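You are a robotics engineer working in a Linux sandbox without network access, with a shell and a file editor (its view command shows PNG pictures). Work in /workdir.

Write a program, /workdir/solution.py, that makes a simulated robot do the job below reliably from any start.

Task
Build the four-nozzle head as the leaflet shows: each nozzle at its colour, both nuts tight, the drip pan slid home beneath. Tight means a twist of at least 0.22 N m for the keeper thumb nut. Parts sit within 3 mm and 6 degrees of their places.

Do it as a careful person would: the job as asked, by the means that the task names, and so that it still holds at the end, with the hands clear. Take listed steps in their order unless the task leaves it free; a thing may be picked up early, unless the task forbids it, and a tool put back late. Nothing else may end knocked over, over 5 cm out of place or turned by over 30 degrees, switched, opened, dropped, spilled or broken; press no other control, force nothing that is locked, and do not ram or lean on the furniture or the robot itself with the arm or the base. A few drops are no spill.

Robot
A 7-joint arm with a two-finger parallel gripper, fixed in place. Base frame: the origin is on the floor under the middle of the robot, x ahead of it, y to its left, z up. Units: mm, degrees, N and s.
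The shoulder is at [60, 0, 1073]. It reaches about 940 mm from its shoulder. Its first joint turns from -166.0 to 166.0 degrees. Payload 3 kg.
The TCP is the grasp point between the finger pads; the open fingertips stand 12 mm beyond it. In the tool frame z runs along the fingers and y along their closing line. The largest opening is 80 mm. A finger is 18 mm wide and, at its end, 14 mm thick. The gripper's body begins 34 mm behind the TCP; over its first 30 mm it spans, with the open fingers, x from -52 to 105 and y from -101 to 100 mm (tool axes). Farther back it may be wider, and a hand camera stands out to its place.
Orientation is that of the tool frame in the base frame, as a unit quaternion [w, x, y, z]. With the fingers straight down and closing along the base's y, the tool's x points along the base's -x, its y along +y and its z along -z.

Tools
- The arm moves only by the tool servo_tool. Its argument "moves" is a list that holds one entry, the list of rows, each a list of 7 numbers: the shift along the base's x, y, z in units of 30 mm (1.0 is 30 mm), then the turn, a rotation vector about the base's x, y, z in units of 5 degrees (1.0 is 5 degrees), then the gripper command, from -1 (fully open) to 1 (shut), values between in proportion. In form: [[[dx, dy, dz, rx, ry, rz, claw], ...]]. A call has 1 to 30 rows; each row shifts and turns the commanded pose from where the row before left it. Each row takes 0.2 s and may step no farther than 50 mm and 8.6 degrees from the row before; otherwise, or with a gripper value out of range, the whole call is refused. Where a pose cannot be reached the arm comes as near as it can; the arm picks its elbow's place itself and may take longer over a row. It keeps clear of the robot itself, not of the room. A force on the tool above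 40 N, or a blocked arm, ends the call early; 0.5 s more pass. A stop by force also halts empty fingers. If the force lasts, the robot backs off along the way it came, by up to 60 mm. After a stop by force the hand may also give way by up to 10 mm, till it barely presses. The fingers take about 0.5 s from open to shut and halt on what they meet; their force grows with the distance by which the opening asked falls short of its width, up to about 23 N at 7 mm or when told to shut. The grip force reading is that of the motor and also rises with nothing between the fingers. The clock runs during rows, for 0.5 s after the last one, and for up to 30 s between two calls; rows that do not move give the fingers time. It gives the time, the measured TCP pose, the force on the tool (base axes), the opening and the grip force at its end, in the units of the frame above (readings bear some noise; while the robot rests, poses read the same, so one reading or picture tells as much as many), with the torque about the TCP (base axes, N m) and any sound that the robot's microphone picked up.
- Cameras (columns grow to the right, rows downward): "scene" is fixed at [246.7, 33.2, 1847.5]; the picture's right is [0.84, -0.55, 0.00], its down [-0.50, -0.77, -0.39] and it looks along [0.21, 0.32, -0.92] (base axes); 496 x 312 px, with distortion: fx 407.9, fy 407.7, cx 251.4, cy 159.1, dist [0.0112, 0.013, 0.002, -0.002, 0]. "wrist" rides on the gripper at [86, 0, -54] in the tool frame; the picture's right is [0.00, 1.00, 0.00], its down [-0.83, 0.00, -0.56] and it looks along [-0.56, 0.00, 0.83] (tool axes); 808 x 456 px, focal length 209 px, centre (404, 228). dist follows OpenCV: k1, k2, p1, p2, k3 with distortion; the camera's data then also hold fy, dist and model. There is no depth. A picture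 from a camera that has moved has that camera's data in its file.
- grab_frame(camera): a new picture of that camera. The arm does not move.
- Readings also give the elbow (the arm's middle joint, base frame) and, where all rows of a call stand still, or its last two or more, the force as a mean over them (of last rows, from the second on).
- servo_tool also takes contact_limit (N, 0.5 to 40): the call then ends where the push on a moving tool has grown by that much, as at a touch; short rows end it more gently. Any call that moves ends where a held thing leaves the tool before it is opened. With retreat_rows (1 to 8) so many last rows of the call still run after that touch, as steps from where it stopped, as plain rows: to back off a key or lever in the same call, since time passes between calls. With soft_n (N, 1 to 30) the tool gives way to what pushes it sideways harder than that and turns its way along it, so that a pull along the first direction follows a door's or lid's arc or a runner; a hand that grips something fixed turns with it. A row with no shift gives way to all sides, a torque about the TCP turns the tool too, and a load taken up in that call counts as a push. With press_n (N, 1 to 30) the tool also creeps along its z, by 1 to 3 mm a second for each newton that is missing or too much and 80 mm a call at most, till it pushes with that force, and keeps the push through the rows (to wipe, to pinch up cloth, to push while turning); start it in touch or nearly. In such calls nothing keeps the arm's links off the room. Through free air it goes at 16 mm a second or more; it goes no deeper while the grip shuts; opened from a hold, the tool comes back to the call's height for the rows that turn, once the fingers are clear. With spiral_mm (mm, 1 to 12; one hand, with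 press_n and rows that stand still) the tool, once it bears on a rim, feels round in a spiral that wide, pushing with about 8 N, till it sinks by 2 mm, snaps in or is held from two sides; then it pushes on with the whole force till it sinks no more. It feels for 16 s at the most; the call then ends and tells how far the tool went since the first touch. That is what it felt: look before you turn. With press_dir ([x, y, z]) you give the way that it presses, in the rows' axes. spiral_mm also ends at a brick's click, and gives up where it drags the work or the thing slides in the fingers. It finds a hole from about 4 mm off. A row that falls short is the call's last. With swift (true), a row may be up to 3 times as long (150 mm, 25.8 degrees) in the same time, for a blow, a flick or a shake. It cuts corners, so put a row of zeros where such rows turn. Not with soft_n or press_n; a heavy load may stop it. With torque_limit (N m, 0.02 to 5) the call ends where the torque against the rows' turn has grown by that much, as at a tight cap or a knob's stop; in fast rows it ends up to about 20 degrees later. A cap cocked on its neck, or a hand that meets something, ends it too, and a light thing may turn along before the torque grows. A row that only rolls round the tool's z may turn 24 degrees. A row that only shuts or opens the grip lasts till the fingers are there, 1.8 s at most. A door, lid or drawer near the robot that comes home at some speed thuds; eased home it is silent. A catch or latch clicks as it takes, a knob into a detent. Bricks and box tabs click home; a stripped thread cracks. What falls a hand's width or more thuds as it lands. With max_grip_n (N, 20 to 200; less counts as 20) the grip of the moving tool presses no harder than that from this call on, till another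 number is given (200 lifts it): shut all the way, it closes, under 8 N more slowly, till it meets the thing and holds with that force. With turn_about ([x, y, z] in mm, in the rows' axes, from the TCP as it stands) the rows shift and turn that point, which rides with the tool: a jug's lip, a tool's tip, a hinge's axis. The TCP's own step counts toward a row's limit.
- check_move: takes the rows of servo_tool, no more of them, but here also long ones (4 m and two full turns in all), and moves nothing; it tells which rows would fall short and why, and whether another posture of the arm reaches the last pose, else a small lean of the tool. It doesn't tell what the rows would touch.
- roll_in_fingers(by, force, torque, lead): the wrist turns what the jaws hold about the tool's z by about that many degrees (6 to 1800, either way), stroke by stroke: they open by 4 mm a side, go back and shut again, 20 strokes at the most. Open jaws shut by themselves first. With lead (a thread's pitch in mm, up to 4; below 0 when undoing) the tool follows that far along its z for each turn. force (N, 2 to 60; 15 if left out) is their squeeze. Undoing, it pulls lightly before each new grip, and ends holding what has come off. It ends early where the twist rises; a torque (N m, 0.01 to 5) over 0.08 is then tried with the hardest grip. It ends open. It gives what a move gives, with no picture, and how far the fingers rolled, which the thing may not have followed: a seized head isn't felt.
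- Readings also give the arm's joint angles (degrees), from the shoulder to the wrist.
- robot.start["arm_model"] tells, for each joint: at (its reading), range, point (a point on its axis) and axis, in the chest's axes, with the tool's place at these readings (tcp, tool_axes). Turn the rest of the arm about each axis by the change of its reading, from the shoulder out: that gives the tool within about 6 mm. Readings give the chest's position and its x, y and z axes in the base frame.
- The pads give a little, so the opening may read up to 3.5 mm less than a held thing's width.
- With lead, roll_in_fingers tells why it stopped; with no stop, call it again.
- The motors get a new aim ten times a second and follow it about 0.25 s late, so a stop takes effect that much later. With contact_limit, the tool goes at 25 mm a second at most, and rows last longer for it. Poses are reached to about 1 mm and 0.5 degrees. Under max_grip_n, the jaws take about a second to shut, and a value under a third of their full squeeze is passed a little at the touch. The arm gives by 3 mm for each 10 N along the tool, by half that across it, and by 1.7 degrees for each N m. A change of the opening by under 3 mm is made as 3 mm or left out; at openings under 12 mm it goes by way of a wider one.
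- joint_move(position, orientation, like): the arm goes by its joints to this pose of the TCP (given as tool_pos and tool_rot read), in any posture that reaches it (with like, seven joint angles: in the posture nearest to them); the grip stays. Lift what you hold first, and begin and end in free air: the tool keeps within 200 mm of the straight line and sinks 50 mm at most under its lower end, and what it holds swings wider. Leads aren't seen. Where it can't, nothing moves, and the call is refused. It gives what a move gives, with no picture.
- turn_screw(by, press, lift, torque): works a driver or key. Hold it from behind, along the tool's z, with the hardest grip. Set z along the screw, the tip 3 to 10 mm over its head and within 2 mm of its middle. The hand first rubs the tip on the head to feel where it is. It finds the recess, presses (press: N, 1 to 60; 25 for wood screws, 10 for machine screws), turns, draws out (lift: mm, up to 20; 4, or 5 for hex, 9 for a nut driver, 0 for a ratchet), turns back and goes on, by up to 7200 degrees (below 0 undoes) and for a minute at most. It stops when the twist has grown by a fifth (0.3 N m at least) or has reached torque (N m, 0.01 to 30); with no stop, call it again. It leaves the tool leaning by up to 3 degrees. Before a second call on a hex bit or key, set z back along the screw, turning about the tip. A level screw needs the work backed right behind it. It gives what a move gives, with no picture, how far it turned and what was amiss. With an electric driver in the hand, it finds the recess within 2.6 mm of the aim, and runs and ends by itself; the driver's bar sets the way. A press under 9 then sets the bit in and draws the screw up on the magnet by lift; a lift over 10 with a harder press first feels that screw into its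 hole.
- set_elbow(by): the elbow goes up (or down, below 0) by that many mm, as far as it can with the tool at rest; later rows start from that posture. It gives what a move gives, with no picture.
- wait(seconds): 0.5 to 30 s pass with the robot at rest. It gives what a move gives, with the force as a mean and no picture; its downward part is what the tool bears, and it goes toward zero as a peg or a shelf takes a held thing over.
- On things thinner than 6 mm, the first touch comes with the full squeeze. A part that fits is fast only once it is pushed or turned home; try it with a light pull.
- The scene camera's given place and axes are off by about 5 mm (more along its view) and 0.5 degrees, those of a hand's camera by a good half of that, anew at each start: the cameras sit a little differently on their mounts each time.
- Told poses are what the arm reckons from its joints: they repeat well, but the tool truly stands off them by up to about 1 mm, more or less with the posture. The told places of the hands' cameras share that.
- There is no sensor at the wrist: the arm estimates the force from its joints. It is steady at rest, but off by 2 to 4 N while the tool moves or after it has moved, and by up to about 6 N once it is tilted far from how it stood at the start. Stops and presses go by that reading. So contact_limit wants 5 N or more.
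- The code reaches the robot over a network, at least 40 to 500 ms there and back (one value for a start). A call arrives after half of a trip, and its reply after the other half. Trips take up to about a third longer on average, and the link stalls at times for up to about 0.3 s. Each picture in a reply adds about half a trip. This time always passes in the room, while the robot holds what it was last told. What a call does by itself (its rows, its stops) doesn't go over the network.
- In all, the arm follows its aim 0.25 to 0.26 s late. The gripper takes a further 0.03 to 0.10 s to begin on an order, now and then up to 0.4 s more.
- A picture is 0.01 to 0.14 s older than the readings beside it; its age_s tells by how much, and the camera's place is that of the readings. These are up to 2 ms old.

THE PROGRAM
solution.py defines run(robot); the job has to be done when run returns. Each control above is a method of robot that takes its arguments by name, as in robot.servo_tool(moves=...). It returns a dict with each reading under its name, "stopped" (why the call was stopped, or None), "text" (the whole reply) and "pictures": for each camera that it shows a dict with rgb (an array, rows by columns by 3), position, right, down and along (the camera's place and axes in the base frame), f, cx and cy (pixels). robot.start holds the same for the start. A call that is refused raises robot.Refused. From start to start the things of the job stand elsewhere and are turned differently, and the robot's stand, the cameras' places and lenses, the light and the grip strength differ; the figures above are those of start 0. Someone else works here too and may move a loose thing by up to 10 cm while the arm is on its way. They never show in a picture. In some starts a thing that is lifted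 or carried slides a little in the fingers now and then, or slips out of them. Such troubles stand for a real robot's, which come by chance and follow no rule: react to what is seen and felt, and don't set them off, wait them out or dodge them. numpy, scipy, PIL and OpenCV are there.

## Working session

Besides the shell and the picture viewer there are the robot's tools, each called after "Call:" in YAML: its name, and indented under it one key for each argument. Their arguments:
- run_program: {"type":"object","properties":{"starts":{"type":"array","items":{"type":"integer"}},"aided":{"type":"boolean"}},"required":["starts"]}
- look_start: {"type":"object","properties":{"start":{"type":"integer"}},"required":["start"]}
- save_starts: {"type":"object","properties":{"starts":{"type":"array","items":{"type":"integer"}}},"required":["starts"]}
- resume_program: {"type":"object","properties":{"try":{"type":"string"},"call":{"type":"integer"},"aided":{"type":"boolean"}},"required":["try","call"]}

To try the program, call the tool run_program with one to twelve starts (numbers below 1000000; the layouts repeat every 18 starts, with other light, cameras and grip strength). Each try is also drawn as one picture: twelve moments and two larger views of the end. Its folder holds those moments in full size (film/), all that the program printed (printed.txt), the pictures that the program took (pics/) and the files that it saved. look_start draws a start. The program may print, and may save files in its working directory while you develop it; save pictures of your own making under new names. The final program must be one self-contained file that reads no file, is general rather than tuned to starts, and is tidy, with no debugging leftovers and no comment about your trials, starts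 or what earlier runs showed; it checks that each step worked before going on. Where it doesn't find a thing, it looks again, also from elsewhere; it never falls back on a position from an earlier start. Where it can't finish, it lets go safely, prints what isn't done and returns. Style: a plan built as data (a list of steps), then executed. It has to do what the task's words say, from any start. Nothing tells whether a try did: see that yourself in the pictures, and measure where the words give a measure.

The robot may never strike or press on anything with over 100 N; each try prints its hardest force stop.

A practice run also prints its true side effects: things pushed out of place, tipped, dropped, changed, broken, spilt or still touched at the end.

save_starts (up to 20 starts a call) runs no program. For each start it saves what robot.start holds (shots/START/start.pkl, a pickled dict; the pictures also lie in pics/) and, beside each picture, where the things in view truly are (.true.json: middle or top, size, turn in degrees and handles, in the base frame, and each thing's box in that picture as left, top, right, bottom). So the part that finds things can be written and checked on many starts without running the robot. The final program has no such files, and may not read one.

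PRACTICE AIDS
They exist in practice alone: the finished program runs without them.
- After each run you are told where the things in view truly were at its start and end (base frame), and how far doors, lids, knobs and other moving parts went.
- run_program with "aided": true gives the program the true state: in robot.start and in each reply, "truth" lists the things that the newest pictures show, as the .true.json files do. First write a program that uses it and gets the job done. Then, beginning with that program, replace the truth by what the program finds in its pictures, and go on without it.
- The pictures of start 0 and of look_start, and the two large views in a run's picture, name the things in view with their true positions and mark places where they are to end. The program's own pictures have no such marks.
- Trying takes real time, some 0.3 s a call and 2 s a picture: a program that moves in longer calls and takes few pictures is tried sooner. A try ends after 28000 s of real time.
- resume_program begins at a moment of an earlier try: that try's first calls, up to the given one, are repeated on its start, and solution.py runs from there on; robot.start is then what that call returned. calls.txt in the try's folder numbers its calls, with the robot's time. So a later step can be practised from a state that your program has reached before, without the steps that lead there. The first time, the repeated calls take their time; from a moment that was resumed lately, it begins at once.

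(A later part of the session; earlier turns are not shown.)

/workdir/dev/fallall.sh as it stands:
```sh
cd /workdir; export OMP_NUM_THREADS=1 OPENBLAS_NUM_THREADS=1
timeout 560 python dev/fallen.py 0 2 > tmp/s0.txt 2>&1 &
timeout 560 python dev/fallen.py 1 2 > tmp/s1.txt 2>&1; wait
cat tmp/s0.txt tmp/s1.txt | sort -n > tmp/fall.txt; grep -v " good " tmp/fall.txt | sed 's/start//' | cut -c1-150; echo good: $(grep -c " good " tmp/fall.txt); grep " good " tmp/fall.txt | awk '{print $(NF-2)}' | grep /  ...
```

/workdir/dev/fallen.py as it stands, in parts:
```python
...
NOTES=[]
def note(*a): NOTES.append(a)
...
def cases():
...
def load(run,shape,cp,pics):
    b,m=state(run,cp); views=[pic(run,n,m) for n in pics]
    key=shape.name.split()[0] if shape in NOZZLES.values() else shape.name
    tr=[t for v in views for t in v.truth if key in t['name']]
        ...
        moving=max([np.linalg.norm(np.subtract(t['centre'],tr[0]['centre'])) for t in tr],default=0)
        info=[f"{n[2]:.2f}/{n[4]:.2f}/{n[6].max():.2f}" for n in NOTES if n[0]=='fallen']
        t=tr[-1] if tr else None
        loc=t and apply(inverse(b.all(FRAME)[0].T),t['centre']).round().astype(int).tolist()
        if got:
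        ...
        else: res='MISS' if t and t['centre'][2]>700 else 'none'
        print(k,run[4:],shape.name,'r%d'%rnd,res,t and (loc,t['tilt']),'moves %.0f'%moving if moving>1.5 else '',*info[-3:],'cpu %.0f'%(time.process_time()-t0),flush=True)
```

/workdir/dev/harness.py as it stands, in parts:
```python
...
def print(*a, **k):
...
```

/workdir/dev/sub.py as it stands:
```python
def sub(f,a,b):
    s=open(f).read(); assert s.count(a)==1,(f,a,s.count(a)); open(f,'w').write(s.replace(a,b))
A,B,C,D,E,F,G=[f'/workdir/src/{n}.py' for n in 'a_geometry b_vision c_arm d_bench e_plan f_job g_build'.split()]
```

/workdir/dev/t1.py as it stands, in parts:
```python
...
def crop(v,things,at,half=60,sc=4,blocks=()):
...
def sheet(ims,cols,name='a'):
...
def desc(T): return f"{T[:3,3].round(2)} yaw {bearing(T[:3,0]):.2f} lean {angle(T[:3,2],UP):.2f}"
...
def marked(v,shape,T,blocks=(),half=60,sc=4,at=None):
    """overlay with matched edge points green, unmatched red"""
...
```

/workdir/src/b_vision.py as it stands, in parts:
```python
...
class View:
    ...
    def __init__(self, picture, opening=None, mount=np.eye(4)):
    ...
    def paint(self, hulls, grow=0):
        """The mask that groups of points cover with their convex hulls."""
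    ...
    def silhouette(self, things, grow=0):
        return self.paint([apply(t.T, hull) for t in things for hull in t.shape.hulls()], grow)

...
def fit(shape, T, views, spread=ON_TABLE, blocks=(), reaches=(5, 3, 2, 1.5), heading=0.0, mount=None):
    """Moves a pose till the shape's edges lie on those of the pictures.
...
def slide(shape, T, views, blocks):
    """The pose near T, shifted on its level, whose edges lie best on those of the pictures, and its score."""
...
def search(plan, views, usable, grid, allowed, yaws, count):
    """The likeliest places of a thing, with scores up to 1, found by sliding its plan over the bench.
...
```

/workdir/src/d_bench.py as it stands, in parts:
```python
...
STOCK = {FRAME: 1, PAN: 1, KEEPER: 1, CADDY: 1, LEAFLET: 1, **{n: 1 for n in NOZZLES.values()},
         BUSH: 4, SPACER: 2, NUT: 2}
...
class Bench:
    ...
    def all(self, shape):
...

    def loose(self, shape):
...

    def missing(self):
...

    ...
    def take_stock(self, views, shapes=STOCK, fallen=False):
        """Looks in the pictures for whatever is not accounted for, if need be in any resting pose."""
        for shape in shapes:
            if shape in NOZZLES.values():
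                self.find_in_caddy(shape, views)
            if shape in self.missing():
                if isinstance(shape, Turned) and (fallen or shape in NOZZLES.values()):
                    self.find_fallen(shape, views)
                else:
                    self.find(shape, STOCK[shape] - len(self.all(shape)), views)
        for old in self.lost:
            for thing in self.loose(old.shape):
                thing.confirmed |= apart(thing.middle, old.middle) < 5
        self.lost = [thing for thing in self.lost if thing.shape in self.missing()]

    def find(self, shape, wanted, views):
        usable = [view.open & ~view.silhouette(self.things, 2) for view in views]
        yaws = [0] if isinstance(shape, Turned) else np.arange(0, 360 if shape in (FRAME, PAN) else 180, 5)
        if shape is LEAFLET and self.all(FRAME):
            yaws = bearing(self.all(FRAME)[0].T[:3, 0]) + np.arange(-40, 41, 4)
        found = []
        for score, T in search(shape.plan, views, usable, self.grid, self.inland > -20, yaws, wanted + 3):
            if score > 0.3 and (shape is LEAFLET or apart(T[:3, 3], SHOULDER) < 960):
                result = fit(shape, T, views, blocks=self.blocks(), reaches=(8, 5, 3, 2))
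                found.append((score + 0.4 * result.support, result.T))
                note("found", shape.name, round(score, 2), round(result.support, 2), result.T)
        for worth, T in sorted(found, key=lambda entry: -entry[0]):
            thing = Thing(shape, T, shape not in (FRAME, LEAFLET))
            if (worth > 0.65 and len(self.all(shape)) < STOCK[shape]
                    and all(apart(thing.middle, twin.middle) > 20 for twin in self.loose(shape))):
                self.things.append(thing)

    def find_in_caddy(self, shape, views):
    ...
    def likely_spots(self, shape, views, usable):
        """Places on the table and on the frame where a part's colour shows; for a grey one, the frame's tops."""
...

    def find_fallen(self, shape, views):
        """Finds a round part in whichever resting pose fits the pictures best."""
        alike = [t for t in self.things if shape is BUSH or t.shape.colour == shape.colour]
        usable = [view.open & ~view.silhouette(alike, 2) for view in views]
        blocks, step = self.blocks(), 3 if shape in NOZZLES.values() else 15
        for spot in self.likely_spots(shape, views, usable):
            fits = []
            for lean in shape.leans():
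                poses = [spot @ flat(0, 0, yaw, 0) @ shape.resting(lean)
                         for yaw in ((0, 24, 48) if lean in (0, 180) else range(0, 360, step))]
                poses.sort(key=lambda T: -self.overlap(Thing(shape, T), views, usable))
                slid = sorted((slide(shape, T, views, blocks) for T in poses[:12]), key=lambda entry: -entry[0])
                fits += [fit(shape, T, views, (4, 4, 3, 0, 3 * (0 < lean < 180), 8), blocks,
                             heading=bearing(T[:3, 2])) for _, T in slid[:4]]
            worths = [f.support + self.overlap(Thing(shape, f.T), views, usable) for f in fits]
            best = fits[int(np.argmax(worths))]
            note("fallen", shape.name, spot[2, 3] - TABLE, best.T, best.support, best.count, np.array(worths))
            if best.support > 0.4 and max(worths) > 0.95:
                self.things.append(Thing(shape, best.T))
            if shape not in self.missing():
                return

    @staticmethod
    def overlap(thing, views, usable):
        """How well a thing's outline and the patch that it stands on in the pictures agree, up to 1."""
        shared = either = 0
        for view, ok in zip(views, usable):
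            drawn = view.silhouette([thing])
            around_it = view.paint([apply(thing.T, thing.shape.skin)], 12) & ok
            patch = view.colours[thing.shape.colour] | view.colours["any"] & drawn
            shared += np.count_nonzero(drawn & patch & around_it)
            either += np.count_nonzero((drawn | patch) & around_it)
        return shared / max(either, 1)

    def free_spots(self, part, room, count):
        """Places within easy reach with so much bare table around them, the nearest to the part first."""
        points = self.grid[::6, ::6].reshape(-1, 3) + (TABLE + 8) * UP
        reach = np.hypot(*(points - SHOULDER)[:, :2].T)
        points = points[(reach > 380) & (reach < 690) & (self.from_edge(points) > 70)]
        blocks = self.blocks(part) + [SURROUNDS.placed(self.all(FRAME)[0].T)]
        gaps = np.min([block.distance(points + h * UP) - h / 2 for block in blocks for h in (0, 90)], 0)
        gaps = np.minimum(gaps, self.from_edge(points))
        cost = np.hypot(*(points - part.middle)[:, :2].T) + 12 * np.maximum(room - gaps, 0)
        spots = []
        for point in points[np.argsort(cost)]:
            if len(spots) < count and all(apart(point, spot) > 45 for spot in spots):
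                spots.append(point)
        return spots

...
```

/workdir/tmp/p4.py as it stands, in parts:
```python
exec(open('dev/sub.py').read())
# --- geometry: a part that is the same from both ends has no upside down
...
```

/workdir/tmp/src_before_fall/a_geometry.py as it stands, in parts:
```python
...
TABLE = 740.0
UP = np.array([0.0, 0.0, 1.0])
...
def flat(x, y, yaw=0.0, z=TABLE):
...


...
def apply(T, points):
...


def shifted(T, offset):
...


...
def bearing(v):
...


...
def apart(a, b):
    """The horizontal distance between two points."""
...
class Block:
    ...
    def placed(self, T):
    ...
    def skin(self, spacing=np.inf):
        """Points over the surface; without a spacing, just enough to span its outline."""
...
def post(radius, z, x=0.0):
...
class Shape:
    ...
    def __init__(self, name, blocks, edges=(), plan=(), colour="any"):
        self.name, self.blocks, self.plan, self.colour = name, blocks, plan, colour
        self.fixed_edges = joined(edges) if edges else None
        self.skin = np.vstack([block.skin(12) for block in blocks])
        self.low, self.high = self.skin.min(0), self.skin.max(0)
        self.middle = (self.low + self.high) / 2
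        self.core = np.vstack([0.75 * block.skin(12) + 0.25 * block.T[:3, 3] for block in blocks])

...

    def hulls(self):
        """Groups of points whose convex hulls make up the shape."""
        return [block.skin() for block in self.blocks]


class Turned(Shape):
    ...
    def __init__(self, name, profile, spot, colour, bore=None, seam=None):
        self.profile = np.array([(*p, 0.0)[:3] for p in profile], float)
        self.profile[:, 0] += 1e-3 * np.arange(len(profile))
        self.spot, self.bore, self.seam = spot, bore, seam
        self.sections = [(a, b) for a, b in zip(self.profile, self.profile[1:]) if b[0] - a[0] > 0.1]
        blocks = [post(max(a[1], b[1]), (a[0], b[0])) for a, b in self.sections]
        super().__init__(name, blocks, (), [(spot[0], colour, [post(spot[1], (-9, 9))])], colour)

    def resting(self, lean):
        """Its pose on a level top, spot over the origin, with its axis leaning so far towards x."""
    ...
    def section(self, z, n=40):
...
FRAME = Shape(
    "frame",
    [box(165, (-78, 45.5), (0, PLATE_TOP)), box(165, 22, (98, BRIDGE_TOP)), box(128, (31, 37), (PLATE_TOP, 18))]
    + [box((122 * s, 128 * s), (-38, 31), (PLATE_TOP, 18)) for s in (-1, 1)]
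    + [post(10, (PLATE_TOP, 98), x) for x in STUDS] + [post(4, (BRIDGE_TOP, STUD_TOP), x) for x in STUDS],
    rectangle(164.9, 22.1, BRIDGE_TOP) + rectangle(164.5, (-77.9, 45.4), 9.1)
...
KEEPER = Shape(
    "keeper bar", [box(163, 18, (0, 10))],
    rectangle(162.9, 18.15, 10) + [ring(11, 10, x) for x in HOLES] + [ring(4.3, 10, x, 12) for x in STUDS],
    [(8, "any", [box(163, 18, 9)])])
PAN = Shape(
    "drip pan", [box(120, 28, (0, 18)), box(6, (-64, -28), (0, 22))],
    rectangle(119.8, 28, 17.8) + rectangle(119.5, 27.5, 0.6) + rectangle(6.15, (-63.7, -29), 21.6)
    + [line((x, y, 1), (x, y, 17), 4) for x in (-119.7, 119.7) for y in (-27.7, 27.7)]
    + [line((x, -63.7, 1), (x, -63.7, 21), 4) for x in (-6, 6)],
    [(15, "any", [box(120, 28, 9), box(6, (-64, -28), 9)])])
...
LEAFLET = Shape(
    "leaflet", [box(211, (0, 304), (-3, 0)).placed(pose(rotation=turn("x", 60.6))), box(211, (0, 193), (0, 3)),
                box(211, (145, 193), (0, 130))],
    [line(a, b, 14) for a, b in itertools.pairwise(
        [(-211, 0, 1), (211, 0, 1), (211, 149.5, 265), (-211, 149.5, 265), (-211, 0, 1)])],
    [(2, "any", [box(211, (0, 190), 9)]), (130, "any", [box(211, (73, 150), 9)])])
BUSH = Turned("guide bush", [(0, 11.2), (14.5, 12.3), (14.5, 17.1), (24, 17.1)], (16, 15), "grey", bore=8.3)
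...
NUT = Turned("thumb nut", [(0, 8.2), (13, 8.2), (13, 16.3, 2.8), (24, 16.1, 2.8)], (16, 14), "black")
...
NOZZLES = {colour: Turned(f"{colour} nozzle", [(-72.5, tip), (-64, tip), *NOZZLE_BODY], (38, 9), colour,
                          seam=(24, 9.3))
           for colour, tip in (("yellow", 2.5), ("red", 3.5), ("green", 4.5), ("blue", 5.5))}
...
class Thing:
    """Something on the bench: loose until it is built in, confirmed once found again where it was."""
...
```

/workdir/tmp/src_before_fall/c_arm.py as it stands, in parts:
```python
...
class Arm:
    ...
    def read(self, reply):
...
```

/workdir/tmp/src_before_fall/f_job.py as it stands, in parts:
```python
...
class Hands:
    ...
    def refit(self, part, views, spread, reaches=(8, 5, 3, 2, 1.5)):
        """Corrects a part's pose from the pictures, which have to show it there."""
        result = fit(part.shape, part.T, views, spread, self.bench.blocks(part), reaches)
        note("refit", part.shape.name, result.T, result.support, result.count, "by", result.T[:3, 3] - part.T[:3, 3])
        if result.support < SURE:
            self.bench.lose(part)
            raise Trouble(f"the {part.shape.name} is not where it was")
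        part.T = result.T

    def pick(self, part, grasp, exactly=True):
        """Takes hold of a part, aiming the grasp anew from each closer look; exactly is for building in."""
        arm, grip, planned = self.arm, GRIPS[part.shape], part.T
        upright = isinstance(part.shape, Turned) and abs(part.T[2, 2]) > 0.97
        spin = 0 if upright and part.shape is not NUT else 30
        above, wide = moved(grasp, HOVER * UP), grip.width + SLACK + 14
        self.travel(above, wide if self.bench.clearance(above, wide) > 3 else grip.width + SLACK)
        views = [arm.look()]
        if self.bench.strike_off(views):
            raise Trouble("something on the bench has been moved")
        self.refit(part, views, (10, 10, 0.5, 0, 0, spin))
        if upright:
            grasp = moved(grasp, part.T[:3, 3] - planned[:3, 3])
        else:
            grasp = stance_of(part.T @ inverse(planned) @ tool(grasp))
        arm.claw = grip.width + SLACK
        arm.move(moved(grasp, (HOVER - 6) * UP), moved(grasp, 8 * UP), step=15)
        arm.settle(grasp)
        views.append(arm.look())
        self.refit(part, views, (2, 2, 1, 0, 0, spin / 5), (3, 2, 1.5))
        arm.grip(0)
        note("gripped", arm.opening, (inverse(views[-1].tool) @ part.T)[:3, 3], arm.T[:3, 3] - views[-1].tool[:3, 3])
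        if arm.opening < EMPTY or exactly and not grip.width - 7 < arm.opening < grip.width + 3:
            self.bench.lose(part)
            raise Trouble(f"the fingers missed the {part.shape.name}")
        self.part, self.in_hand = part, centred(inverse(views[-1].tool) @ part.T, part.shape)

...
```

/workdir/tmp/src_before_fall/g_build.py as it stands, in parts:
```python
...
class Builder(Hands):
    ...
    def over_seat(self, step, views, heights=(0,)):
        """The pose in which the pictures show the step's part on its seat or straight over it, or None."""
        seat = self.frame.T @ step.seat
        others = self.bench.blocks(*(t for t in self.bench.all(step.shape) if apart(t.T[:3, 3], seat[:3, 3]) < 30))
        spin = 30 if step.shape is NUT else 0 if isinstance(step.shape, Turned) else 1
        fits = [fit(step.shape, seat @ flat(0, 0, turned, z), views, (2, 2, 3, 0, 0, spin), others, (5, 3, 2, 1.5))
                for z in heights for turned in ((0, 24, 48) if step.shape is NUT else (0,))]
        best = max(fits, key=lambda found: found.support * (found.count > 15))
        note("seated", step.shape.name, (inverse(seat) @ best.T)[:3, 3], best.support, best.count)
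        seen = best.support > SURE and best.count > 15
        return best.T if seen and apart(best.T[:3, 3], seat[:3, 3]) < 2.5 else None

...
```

View /workdir/tmp/a.png

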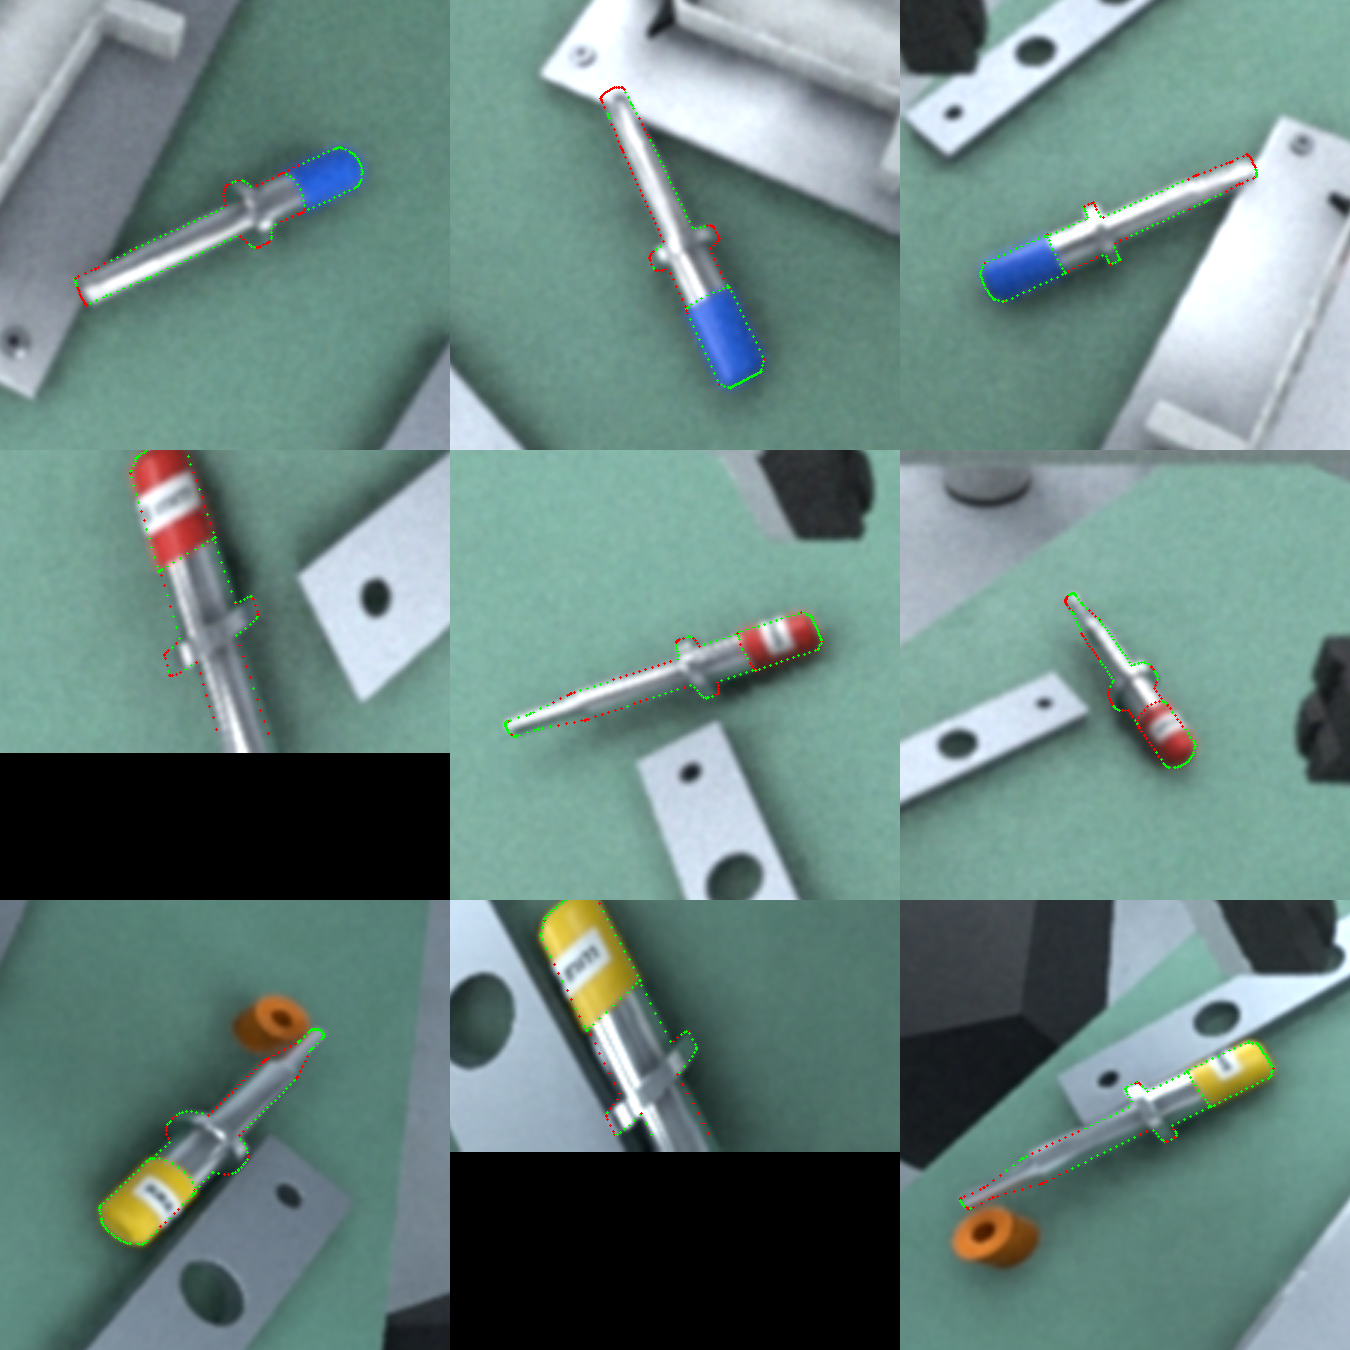

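```bash
cd /workdir && python - <<'E'
exec(open('dev/sub.py').read())
s=open('dev/fallen.py').read()
s=s.replace('''        t=tr[-1] if tr else None
''','''        tr=[t for t in tr if t['centre'][2]>700]
        t=min(tr,key=lambda t:np.linalg.norm(got[0].middle-t['centre'])) if got and tr else tr[-1] if tr else None
''').replace('''info=[f"{n[2]:.2f}/{n[4]:.2f}/{n[6].max():.2f}" for n in NOTES if n[0]=='fallen']''','''ns=[n for n in NOTES if n[0]=='fallen']; ns=ns[-1:] if got else sorted(ns,key=lambda n:n[4]*(n[5]>30))[-1:]
        info=[f"z{n[2]:.0f}/s{n[4]:.2f}/n{n[5]}/w{n[6].max():.2f}" for n in ns]''').replace("'moves %.0f'%moving if moving>1.5 else '',","")
open('dev/fallen.py','w').write(s)
s=open('dev/fallall.sh').read()
s=s.replace("timeout 560","timeout 2000")
s=s[:s.index('grep " good " tmp/fall.txt | awk')]+'''grep " good " tmp/fall.txt | awk '{print $3 $4, $(NF-2)}' | grep / | sort -t/ -k2 | head -24 | tr '\\n' ' '\n'''
open('dev/fallall.sh','w').write(s)
E
sh dev/fallall.sh
```

```text
2 0 guide bush r0 none None z8/s0.61/n64/w0.61 cpu 63
3 0 guide bush r1 WRONG 999mm 0deg None z8/s1.00/n6/w1.00 cpu 47
5 0 yellow nozzle r0 WRONG 94mm 13deg ([-102, 492, 17], 95) z0/s0.47/n58/w1.38 cpu 5
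11 0 spacer r1 WRONG 597mm 90deg ([-105, 9, 120], 0) z0/s0.47/n125/w1.47 cpu 1
13 0 keeper bar r0 WRONG 20mm 10deg ([-134, -81, 26], 10) cpu 1
16 11 guide bush r0 WRONG 420mm 90deg ([-66, 61, 11], 0) z0/s0.64/n22/w1.10 cpu 1
21 11 yellow nozzle r0 WRONG 999mm 0deg None z0/s0.52/n27/w1.11 cpu 10
22 11 yellow nozzle r1 none None z0/s0.16/n367/w0.48 cpu 15
27 11 keeper bar r0 WRONG 10mm 11deg ([-17, -90, 14], 11) cpu 1
30 3 guide bush r0 WRONG 999mm 0deg None z0/s1.00/n9/w1.48 cpu 1
31 3 guide bush r0 WRONG 719mm 1deg ([23, 8, 29], 68) z0/s0.41/n49/w0.99 cpu 6
32 3 guide bush r1 WRONG 681mm 0deg ([23, 8, 29], 68) z0/s0.63/n19/w1.06 cpu 2
38 3 blue nozzle r0 MISS ([-18, 183, 14], 90) z0/s0.40/n219/w1.33 cpu 15
40 3 spacer r0 MISS ([-106, -45, 18], 0) z0/s0.00/n0/w0.00 cpu 2
46 5 guide bush r0 WRONG 458mm 22deg ([-250, 67, 21], 90) z0/s0.60/n25/w1.03 cpu 2
47 5 guide bush r1 WRONG 315mm 0deg ([-250, 67, 21], 90) z10/s1.00/n2/w1.00 cpu 27
52 5 blue nozzle r0 WRONG 2mm 5deg ([-214, 111, 14], 90) z0/s0.66/n174/w1.65 cpu 5
55 5 keeper bar r0 WRONG 999mm 0deg None cpu 1
56 5 thumb nut r0 WRONG 999mm 0deg None z0/s0.99/n170/w1.81 cpu 2
57 5 thumb nut r0 WRONG 999mm 0deg None z0/s0.86/n166/w1.69 cpu 2
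58 7 guide bush r0 none None z9/s0.47/n49/w0.47 cpu 65
59 7 guide bush r1 none None z109/s0.48/n66/w0.48 cpu 63
64 7 green nozzle r0 WRONG 4mm 4deg ([-15, -84, 23], 102) z0/s0.47/n478/w1.36 cpu 5
65 7 green nozzle r1 WRONG 6mm 5deg ([-15, -84, 23], 102) z0/s0.53/n465/w1.40 cpu 5
66 7 yellow nozzle r0 WRONG 7mm 7deg ([-44, -88, 25], 104) z0/s0.55/n520/w1.51 cpu 5
67 7 yellow nozzle r1 WRONG 6mm 7deg ([-44, -88, 25], 104) z0/s0.54/n358/w1.49 cpu 5
69 7 red nozzle r1 MISS ([-166, -97, 16], 95) z0/s0.36/n267/w1.27 cpu 15
71 7 spacer r1 MISS ([-73, -11, 119], 0) z0/s0.93/n120/w0.93 cpu 3
good: 47
rednozzle z0/s0.52/n412/w1.35 rednozzle z0/s0.53/n583/w1.40 greennozzle z0/s0.57/n373/w1.42 thumbnut z0/s0.58/n104/w1.43 rednozzle z0/s0.59/n609/w1.48 rednozzle z0/s0.59/n609/w1.55 greennozzle z0/s0.60/n620/w1.43 bluenozzle z0/s0.61/n617/w1.56 thumbnut z0/s0.62/n209/w1.33 greennozzle z0/s0.62/n619/w1.53 yellownozzle z0/s0.63/n316/w1.52 rednozzle z0/s0.63/n469/w1.53 guidebush z109/s0.64/n168/w1.51 rednozzle z0/s0.64/n539/w1.51 bluenozzle z0/s0.66/n362/w1.53 thumbnut z0/s0.68/n106/w1.57 yellownozzle z0/s0.69/n434/w1.59 guidebush z0/s0.70/n195/w1.64 thumbnut z0/s0.70/n213/w1.55 guidebush z0/s0.71/n194/w1.64 guidebush z0/s0.71/n200/w1.65 yellownozzle z0/s0.71/n539/w1.59 spacerr0 z110/s0.72/n202/w1.72 guidebush z0/s0.73/n132/w1.66 
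```

```bash
cd /workdir && python - <<'E'
exec(open('dev/sub.py').read())
s=open(D).read()
a=s.index('    def find_fallen('); b=s.index('    def free_spots(')
s=s[:a]+'''    def find_fallen(self, shape, views):
        """Finds a round part in whichever resting pose fits the pictures best."""
        alike = [t for t in self.things if shape is BUSH or t.shape.colour == shape.colour]
        usable, blocks = [view.open & ~view.silhouette(alike, 2) for view in views], self.blocks()
        leans, step, least = (range(82, 104, 7), 3, 0.45) if shape in NOZZLES.values() else (shape.leans(), 15, 0.55)
        for spot in self.likely_spots(shape, views, usable):
            near = post(2.5 * shape.spot[1] + 10, (0, 30)).placed(spot).skin()
            patches = [view.paint([near]) & view.colours[shape.colour] & ok for view, ok in zip(views, usable)]
            overlap, fits = functools.partial(self.overlap, shape, views, patches), []
            for lean in leans:
                yaws = range(0, 360, step) if 0 < lean < 180 else (0, 24, 48) if shape is NUT else (0,)
                poses = sorted((spot @ flat(0, 0, yaw, 0) @ shape.resting(lean) for yaw in yaws), key=overlap)
                slid = sorted((slide(shape, T, views, blocks) for T in poses[-12:]), key=lambda entry: entry[0])
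                fits += [fit(shape, T, views, (4, 4, 3, 0, 3 * (0 < lean < 180), 8), blocks,
                             heading=bearing(T[:3, 2])) for score, T in slid[-4:] if score > 0.4]
            fits = [found for found in fits if found.count > 70 and found.support > least]
            best = max(fits, key=lambda found: found.support + overlap(found.T), default=None)
            if best: note("fallen", shape.name, spot[2, 3] - TABLE, best.T, best.support, best.count, np.array([overlap(best.T)]), max(slide(shape, best.T, views, blocks)[0], 0))
            if best and overlap(best.T) > 0.6:
                self.things.append(Thing(shape, best.T))
            if shape not in self.missing():
                return

    @staticmethod
    def overlap(shape, views, patches, T):
        """How well a shape at this pose covers the patches of its colour and keeps off the mat, up to 1."""
        hulls, shared, either = [apply(T, hull) for hull in shape.hulls()], 0, 0
        for view, patch in zip(views, patches):
            drawn = view.paint(hulls) & view.open
            shared += np.count_nonzero(drawn & view.colours["any"])
            either += np.count_nonzero(drawn | patch)
        return shared / max(either, 1)

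'''+s[b:]
open(D,'w').write(s)
s=open(A).read()
s=s.replace('''        super().__init__(name, blocks, (), [(spot[0], colour, [post(spot[1], (-9, 9))])], colour)
''','''        super().__init__(name, blocks, (), [(spot[0], colour, [post(spot[1], (-9, 9))])], colour)
        self.hulls = [np.vstack([self.section(end[0], 20)[0] for end in ends]) for ends in self.sections]
''').replace('''
    def hulls(self):
        return [np.vstack([self.section(a[0], 20)[0], self.section(b[0], 20)[0]])
                for a, b in self.sections]
''','').replace('''
    def hulls(self):
        """Groups of points whose convex hulls make up the shape."""
        return [block.skin() for block in self.blocks]
''','').replace('''        self.skin = np.vstack([block.skin(12) for block in blocks])
''','''        self.hulls = [block.skin() for block in blocks]
        self.skin = np.vstack([block.skin(12) for block in blocks])
''')
open(A,'w').write(s)
sub(B,'t.shape.hulls()','t.shape.hulls'); sub(D,'shape.hulls()','shape.hulls')
s=open('dev/fallen.py').read().replace('/w{n[6].max():.2f}','/o{n[6].max():.2f}/c{n[7]:.2f}'); open('dev/fallen.py','w').write(s)
E
sh dev/fallall.sh
```

```text
2 0 guide bush r0 none None cpu 27
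3 0 guide bush r1 none None cpu 22
5 0 yellow nozzle r0 WRONG 83mm 7deg ([-102, 492, 17], 95) z0/s0.51/n71/o0.93/c0.81 cpu 4
11 0 spacer r1 WRONG 598mm 0deg ([-105, 9, 120], 0) z0/s0.91/n152/o1.00/c0.91 cpu 1
13 0 keeper bar r0 WRONG 20mm 10deg ([-134, -81, 26], 10) cpu 1
16 11 guide bush r0 MISS ([-66, 61, 11], 0) cpu 21
21 11 yellow nozzle r0 none None cpu 8
22 11 yellow nozzle r1 none None cpu 6
27 11 keeper bar r0 WRONG 10mm 11deg ([-17, -90, 14], 11) cpu 1
30 3 guide bush r0 none None cpu 22
31 3 guide bush r0 MISS ([23, 8, 29], 68) cpu 23
32 3 guide bush r1 MISS ([23, 8, 29], 68) cpu 30
38 3 blue nozzle r0 MISS ([-18, 183, 14], 90) cpu 10
40 3 spacer r0 MISS ([-106, -45, 18], 0) cpu 1
46 5 guide bush r0 WRONG 384mm 1deg ([-250, 67, 21], 90) z10/s0.58/n93/o0.99/c0.69 cpu 25
47 5 guide bush r1 MISS ([-250, 67, 21], 90) cpu 14
52 5 blue nozzle r0 WRONG 2mm 6deg ([-214, 111, 14], 90) z0/s0.63/n174/o0.99/c0.89 cpu 4
55 5 keeper bar r0 WRONG 999mm 0deg None cpu 1
56 5 thumb nut r0 WRONG 999mm 0deg None z0/s0.99/n170/o0.82/c0.92 cpu 2
57 5 thumb nut r0 WRONG 999mm 0deg None z0/s0.86/n166/o0.83/c0.92 cpu 2
58 7 guide bush r0 none None cpu 23
59 7 guide bush r1 none None cpu 27
69 7 red nozzle r1 MISS ([-166, -97, 16], 95) cpu 9
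70 7 spacer r0 WRONG 230mm 0deg ([-73, -11, 119], 0) z0/s0.90/n105/o1.00/c0.88 cpu 0
71 7 spacer r1 WRONG 228mm 0deg ([-73, -11, 119], 0) z0/s0.92/n122/o1.00/c0.89 cpu 1
good: 50
rednozzle z0/s0.52/n412/o0.83/c0.87 rednozzle z0/s0.53/n583/o0.88/c0.84 greennozzle z0/s0.54/n529/o0.90/c0.78 greennozzle z0/s0.56/n507/o0.88/c0.76 greennozzle z0/s0.57/n373/o0.85/c0.75 thumbnut z0/s0.58/n104/o0.85/c0.81 yellownozzle z0/s0.59/n603/o0.96/c0.84 rednozzle z0/s0.59/n609/o0.89/c0.83 rednozzle z0/s0.60/n610/o0.96/c0.90 greennozzle z0/s0.60/n620/o0.83/c0.86 bluenozzle z0/s0.61/n617/o0.95/c0.89 thumbnut z0/s0.62/n209/o0.71/c0.91 greennozzle z0/s0.62/n619/o0.92/c0.87 yellownozzle z0/s0.63/n316/o0.89/c0.86 rednozzle z0/s0.63/n469/o0.90/c0.90 guidebush z109/s0.64/n168/o1.00/c0.78 rednozzle z0/s0.64/n539/o0.87/c0.87 yellownozzle z0/s0.65/n437/o0.95/c0.88 bluenozzle z0/s0.66/n362/o0.87/c0.86 thumbnut z0/s0.68/n106/o0.89/c0.87 guidebush z0/s0.69/n194/o0.94/c0.91 yellownozzle z0/s0.69/n434/o0.90/c0.92 spacerr0 z110/s0.70/n202/o1.00/c0.93 thumbnut z0/s0.70/n213/o0.84/c0.90 
```

```bash
cd /workdir && cat > tmp/n2.py <<'E'
__name__='x'
exec(open('dev/fallen.py').read())
C=list(cases()); ims=[]
for k in (28,43,73,74):
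    run,shape,cp,pics,rnd=C[k]; b,views,tr=load(run,shape,cp,pics); bl=b.blocks()
    b.take_stock(views,[shape],fallen=True); T=b.things[-1].T
    print(k,[(sp,round(fit(shape,T@flat(0,0,sp,0),views,(4,4,3,0,3,8),bl,heading=bearing(T[:3,2])).support,2)) for sp in (0,18,36,54)])
for k in (13,27):
    run,shape,cp,pics,rnd=C[k]; b,views,tr=load(run,shape,cp,pics); bl=b.blocks()
    b.take_stock(views,[shape],fallen=True); T=b.things[-1].T
    f0=fit(shape,T,views,blocks=bl)
    f=fit(shape,T,views,(30,30,15,10,10,30),bl,(16,12,8,5,3,2),heading=bearing(T[:3,0]))
    print(k,tr[-1],f0.support,f.support,desc(f.T),f.T[2,:3])
    for v in views: ims.append(marked(v,shape,f.T,bl,half=220,sc=1,at=np.array(tr[-1]['centre'])))
sheet(ims,3)
E
python tmp/n2.py
```

```text
28 [(0, 0.76), (18, 0.69), (36, 0.66), (54, 0.66)]
43 [(0, 0.8), (18, 0.87), (36, 0.77), (54, 0.73)]
73 [(0, 0.55), (18, 0.63), (36, 0.77), (54, 0.66)]
74 [(0, 0.63), (18, 0.7), (36, 0.68), (54, 0.62)]
13 {'name': 'keeper bar', 'centre': [314.0, 504.0, 764.0], 'size': [326.0, 36.0, 10.0], 'yaw': -43.0, 'tilt': 10, 'foot_top_z': [740.0, 788.0]} 0.2596439169139466 0.9569444444444445 [314.3  503.29 757.65] yaw 137.21 lean 9.82 [-0.1  -0.14  0.99]
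27 {'name': 'keeper bar', 'centre': [420.0, 117.0, 755.0], 'size': [326.0, 36.0, 10.0], 'yaw': -107.0, 'tilt': 11, 'foot_top_z': [740.0, 769.0]} 0.4756838905775076 0.9611360239162929 [421.13 116.25 750.5 ] yaw 73.20 lean 11.23 [ 0.04 -0.19  0.98]
```

View /workdir/tmp/a.png

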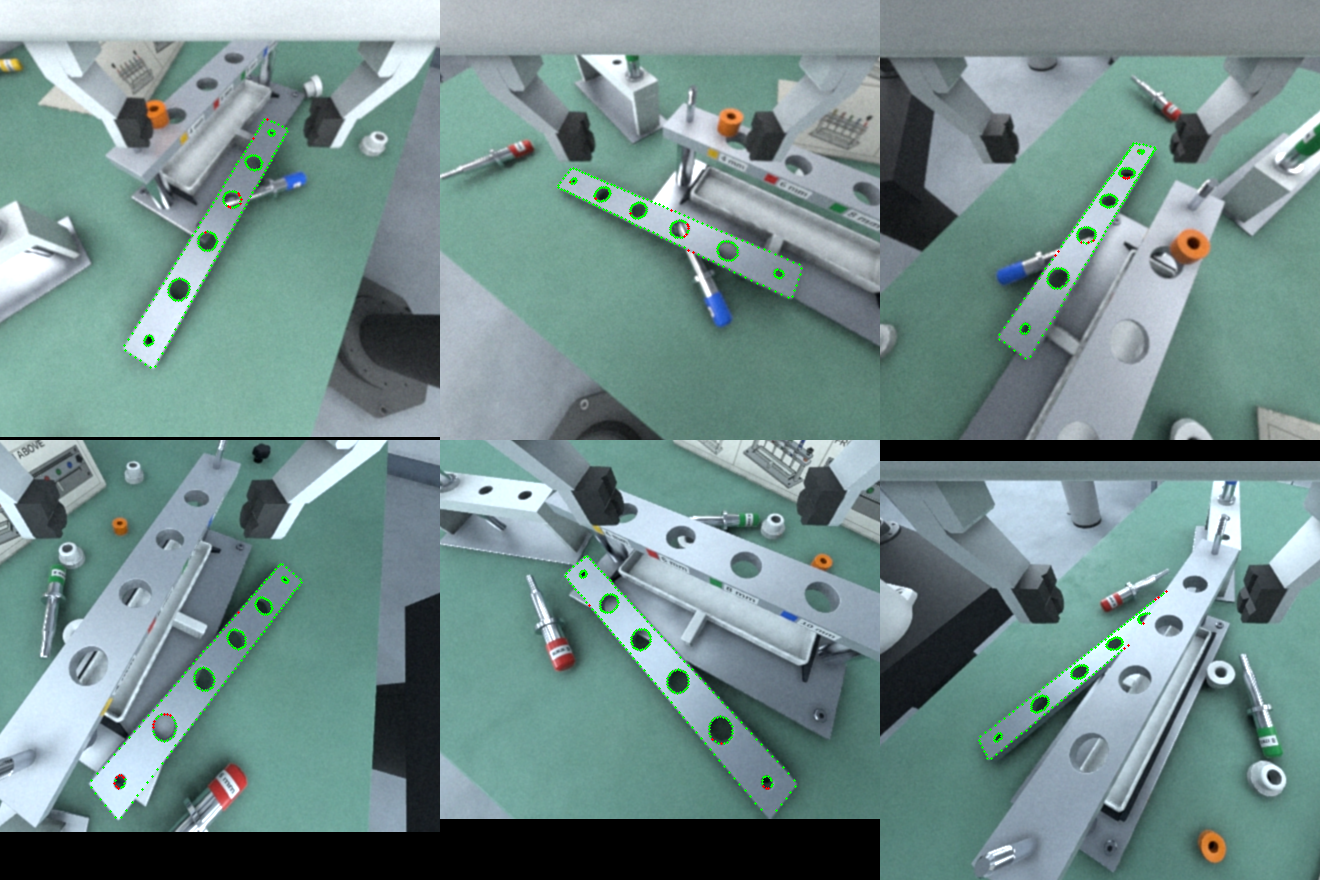

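```bash
cd /workdir && python - <<'E'
exec(open('dev/sub.py').read())
sub(D,'''                    self.find(shape, STOCK[shape] - len(self.all(shape)), views)
''','''                    self.find(shape, views, fallen)
''')
sub(D,'''    def find(self, shape, wanted, views):
''','''    def admit(self, shape, T):
        """Books a find, unless all of its kind are accounted for or it is one of them seen again."""
        thing = Thing(shape, T, shape not in (FRAME, LEAFLET))
        if shape in self.missing() and all(np.linalg.norm(thing.middle - t.middle) > 20 for t in self.all(shape)):
            self.things.append(thing)

    def find(self, shape, views, fallen):
        """Finds things that stand on the table by their plan; a fallen one may be leaning on something."""
''')
sub(D,'''        found = []
        for score, T in search(''','''        found, wanted = [], STOCK[shape] - len(self.all(shape))
        for score, T in search(''')
sub(D,'''                found.append((score + 0.4''','''                if fallen and shape in (KEEPER, PAN) and result.support < 0.75:
                    leaning = fit(shape, result.T, views, (30, 30, 15, 10, 10, 30), self.blocks(),
                                  (16, 12, 8, 5, 3, 2))
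                    result = leaning if leaning.support > max(0.6, result.support + 0.15) else result
                found.append((score + 0.4''')
sub(D,'''            thing = Thing(shape, T, shape not in (FRAME, LEAFLET))
            if (worth > 0.65 and len(self.all(shape)) < STOCK[shape]
                    and all(apart(thing.middle, twin.middle) > 20 for twin in self.loose(shape))):
                self.things.append(thing)
''','''            if worth > 0.65:
                self.admit(shape, T)
''')
s=open(D).read()
a=s.index('        leans, step, least ='); b=s.index('    @staticmethod\n    def overlap')
s=s[:a]+'''        leans, step, least = (range(82, 104, 7), 3, 0.45) if shape in NOZZLES.values() else (shape.leans(), 15, 0.6)
        for spot in self.likely_spots(shape, views, usable):
            near = post(2.5 * shape.spot[1] + 10, (0, 30)).placed(spot).skin()
            patches = [view.paint([near]) & view.colours[shape.colour] & ok for view, ok in zip(views, usable)]
            overlap, fits = functools.partial(self.overlap, shape, views, patches), []
            for lean in leans:
                lying = 0 < lean < 180
                poses = [spot @ flat(0, 0, yaw, 0) @ shape.resting(lean) for yaw in range(0, 360 if lying else 1, step)]
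                slid = [slide(shape, T, views, blocks) for T in sorted(poses, key=overlap)[-12:]]
                fits += [fit(shape, T @ spin, views, (4, 4, 3, 0, 3 * lying, 8), blocks, heading=bearing(T[:3, 2]))
                         for score, T in sorted(slid, key=lambda entry: entry[0])[-4:] if score > 0.5
                         for spin in shape.spins]
            fits = [found for found in fits if found.count > 70 and found.support > least]
            best = max(fits, key=lambda found: found.support + overlap(found.T), default=None)
            if best: note("fallen", shape.name, spot[2, 3] - TABLE, best.T, best.support, best.count, np.array([overlap(best.T)]), max(slide(shape, best.T, views, blocks)[0], 0))
            if best and overlap(best.T) > 0.6:
                self.admit(shape, best.T)
            if shape not in self.missing():
                return

'''+s[b:]
open(D,'w').write(s)
sub(A,'''        self.hulls = [block.skin() for block in blocks]
''','''        self.hulls, self.spins = [block.skin() for block in blocks], [np.eye(4)]
''')
sub(A,'''for ends in self.sections]
''','''for ends in self.sections]
        self.spins = [flat(0, 0, yaw, 0) for yaw in ((0, 24, 48) if self.profile[:, 2].any() else (0,))]
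''')
sub(G,'''        fits = [fit(step.shape, seat @ flat(0, 0, turned, z), views, (2, 2, 3, 0, 0, spin), others, (5, 3, 2, 1.5))
                for z in heights for turned in ((0, 24, 48) if step.shape is NUT else (0,))]
''','''        fits = [fit(step.shape, shifted(seat @ turned, z * UP), views, (2, 2, 3, 0, 0, spin), others)
                for z in heights for turned in step.shape.spins]
''')
sub(F,'''        result = fit(part.shape, part.T, views, spread, self.bench.blocks(part), reaches)
''','''        result = fit(part.shape, part.T, views, spread, self.bench.blocks(part), reaches, bearing(part.T[:3, 2]))
''')
sub(F,'''        spin = 0 if upright and part.shape is not NUT else 30
''','''        spin = 0 if upright and part.shape is not NUT else 30
        pitch = 2 if abs(part.T[2, 2]) < 0.97 else 0
''')
sub(F,'(10, 10, 0.5, 0, 0, spin)','(10, 10, 0.5, 0, pitch, spin)')
sub(F,'(2, 2, 1, 0, 0, spin / 5)','(2, 2, 1, 0, pitch, spin / 5)')
E
grep -n "\.find(" src/*.py dev/*.py | grep -v "s.find"; sh dev/fallall.sh
```

```text
src/d_bench.py:77:                    self.find(shape, views, fallen)
2 0 guide bush r0 none None cpu 17
3 0 guide bush r1 none None cpu 17
5 0 yellow nozzle r0 WRONG 83mm 7deg ([-102, 492, 17], 95) z0/s0.51/n71/o0.93/c0.81 cpu 3
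11 0 spacer r1 MISS ([-105, 9, 120], 0) z0/s0.91/n152/o1.00/c0.91 cpu 1
16 11 guide bush r0 MISS ([-66, 61, 11], 0) cpu 17
21 11 yellow nozzle r0 none None cpu 6
22 11 yellow nozzle r1 none None cpu 6
30 3 guide bush r0 none None cpu 18
31 3 guide bush r0 MISS ([23, 8, 29], 68) cpu 19
32 3 guide bush r1 MISS ([23, 8, 29], 68) cpu 23
38 3 blue nozzle r0 MISS ([-18, 183, 14], 90) cpu 9
40 3 spacer r0 MISS ([-106, -45, 18], 0) cpu 1
46 5 guide bush r0 MISS ([-250, 67, 21], 90) cpu 20
47 5 guide bush r1 MISS ([-250, 67, 21], 90) cpu 14
52 5 blue nozzle r0 WRONG 2mm 6deg ([-214, 111, 14], 90) z0/s0.63/n174/o0.99/c0.89 cpu 4
55 5 keeper bar r0 WRONG 999mm 0deg None cpu 1
56 5 thumb nut r0 WRONG 999mm 0deg None z0/s0.99/n170/o0.82/c0.92 cpu 3
57 5 thumb nut r0 WRONG 999mm 0deg None z0/s0.86/n166/o0.83/c0.92 cpu 3
58 7 guide bush r0 none None cpu 18
59 7 guide bush r1 none None cpu 24
69 7 red nozzle r1 MISS ([-166, -97, 16], 95) cpu 9
71 7 spacer r1 MISS ([-73, -11, 119], 0) z0/s0.92/n122/o1.00/c0.89 cpu 2
good: 53
rednozzle z0/s0.52/n412/o0.83/c0.87 rednozzle z0/s0.53/n583/o0.88/c0.84 greennozzle z0/s0.54/n529/o0.90/c0.78 greennozzle z0/s0.56/n507/o0.88/c0.76 greennozzle z0/s0.57/n373/o0.85/c0.75 yellownozzle z0/s0.59/n603/o0.96/c0.84 rednozzle z0/s0.59/n609/o0.89/c0.83 rednozzle z0/s0.60/n610/o0.96/c0.90 greennozzle z0/s0.60/n620/o0.83/c0.86 bluenozzle z0/s0.61/n617/o0.95/c0.89 greennozzle z0/s0.62/n619/o0.92/c0.87 yellownozzle z0/s0.63/n316/o0.89/c0.86 rednozzle z0/s0.63/n469/o0.90/c0.90 guidebush z109/s0.64/n168/o1.00/c0.78 rednozzle z0/s0.64/n539/o0.87/c0.87 yellownozzle z0/s0.65/n437/o0.95/c0.88 bluenozzle z0/s0.66/n362/o0.87/c0.86 guidebush z0/s0.69/n194/o0.94/c0.91 yellownozzle z0/s0.69/n434/o0.90/c0.92 spacerr0 z110/s0.70/n202/o1.00/c0.93 thumbnut z0/s0.70/n213/o0.84/c0.90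 thumbnut z0/s0.71/n106/o0.89/c0.87 guidebush z0/s0.71/n194/o0.63/c0.90 guidebush z0/s0.71/n200/o0.94/c0.89 
```

```bash
cd /workdir && cat > tmp/n3.py <<'E'
__name__='x'
exec(open('dev/fallen.py').read())
C=list(cases()); ims=[]
for k in map(int,sys.argv[1:]):
    run,shape,cp,pics,rnd=C[k]; b,views,tr=load(run,shape,cp,pics)
    t=[t for t in tr if t['centre'][2]>700][-1]; print(t)
    for v in views: ims.append(crop(v,[],np.array(t['centre']),half=75,sc=2))
sheet(ims,6)
E
python tmp/n3.py 16 46 38 69
```

```text
{'name': 'guide bush', 'centre': [571.0, 166.0, 752.0], 'size': [34.0, 34.0, 24.0], 'yaw': -133.0, 'tilt': 0, 'foot_top_z': [740.0, 764.0]}
{'name': 'guide bush', 'centre': [267.0, 620.0, 761.0], 'size': [34.0, 34.0, 24.0], 'yaw': -149.0, 'tilt': 90, 'foot_top_z': [741.0, 781.0]}
{'name': 'blue trial nozzle', 'centre': [513.0, 539.0, 754.0], 'size': [28.0, 28.0, 128.0], 'yaw': 52.0, 'tilt': 90, 'foot_top_z': [737.0, 771.0]}
{'name': 'red trial nozzle', 'centre': [563.0, 216.0, 755.0], 'size': [28.0, 28.0, 128.0], 'yaw': 148.0, 'tilt': 95, 'foot_top_z': [730.0, 781.0]}
```

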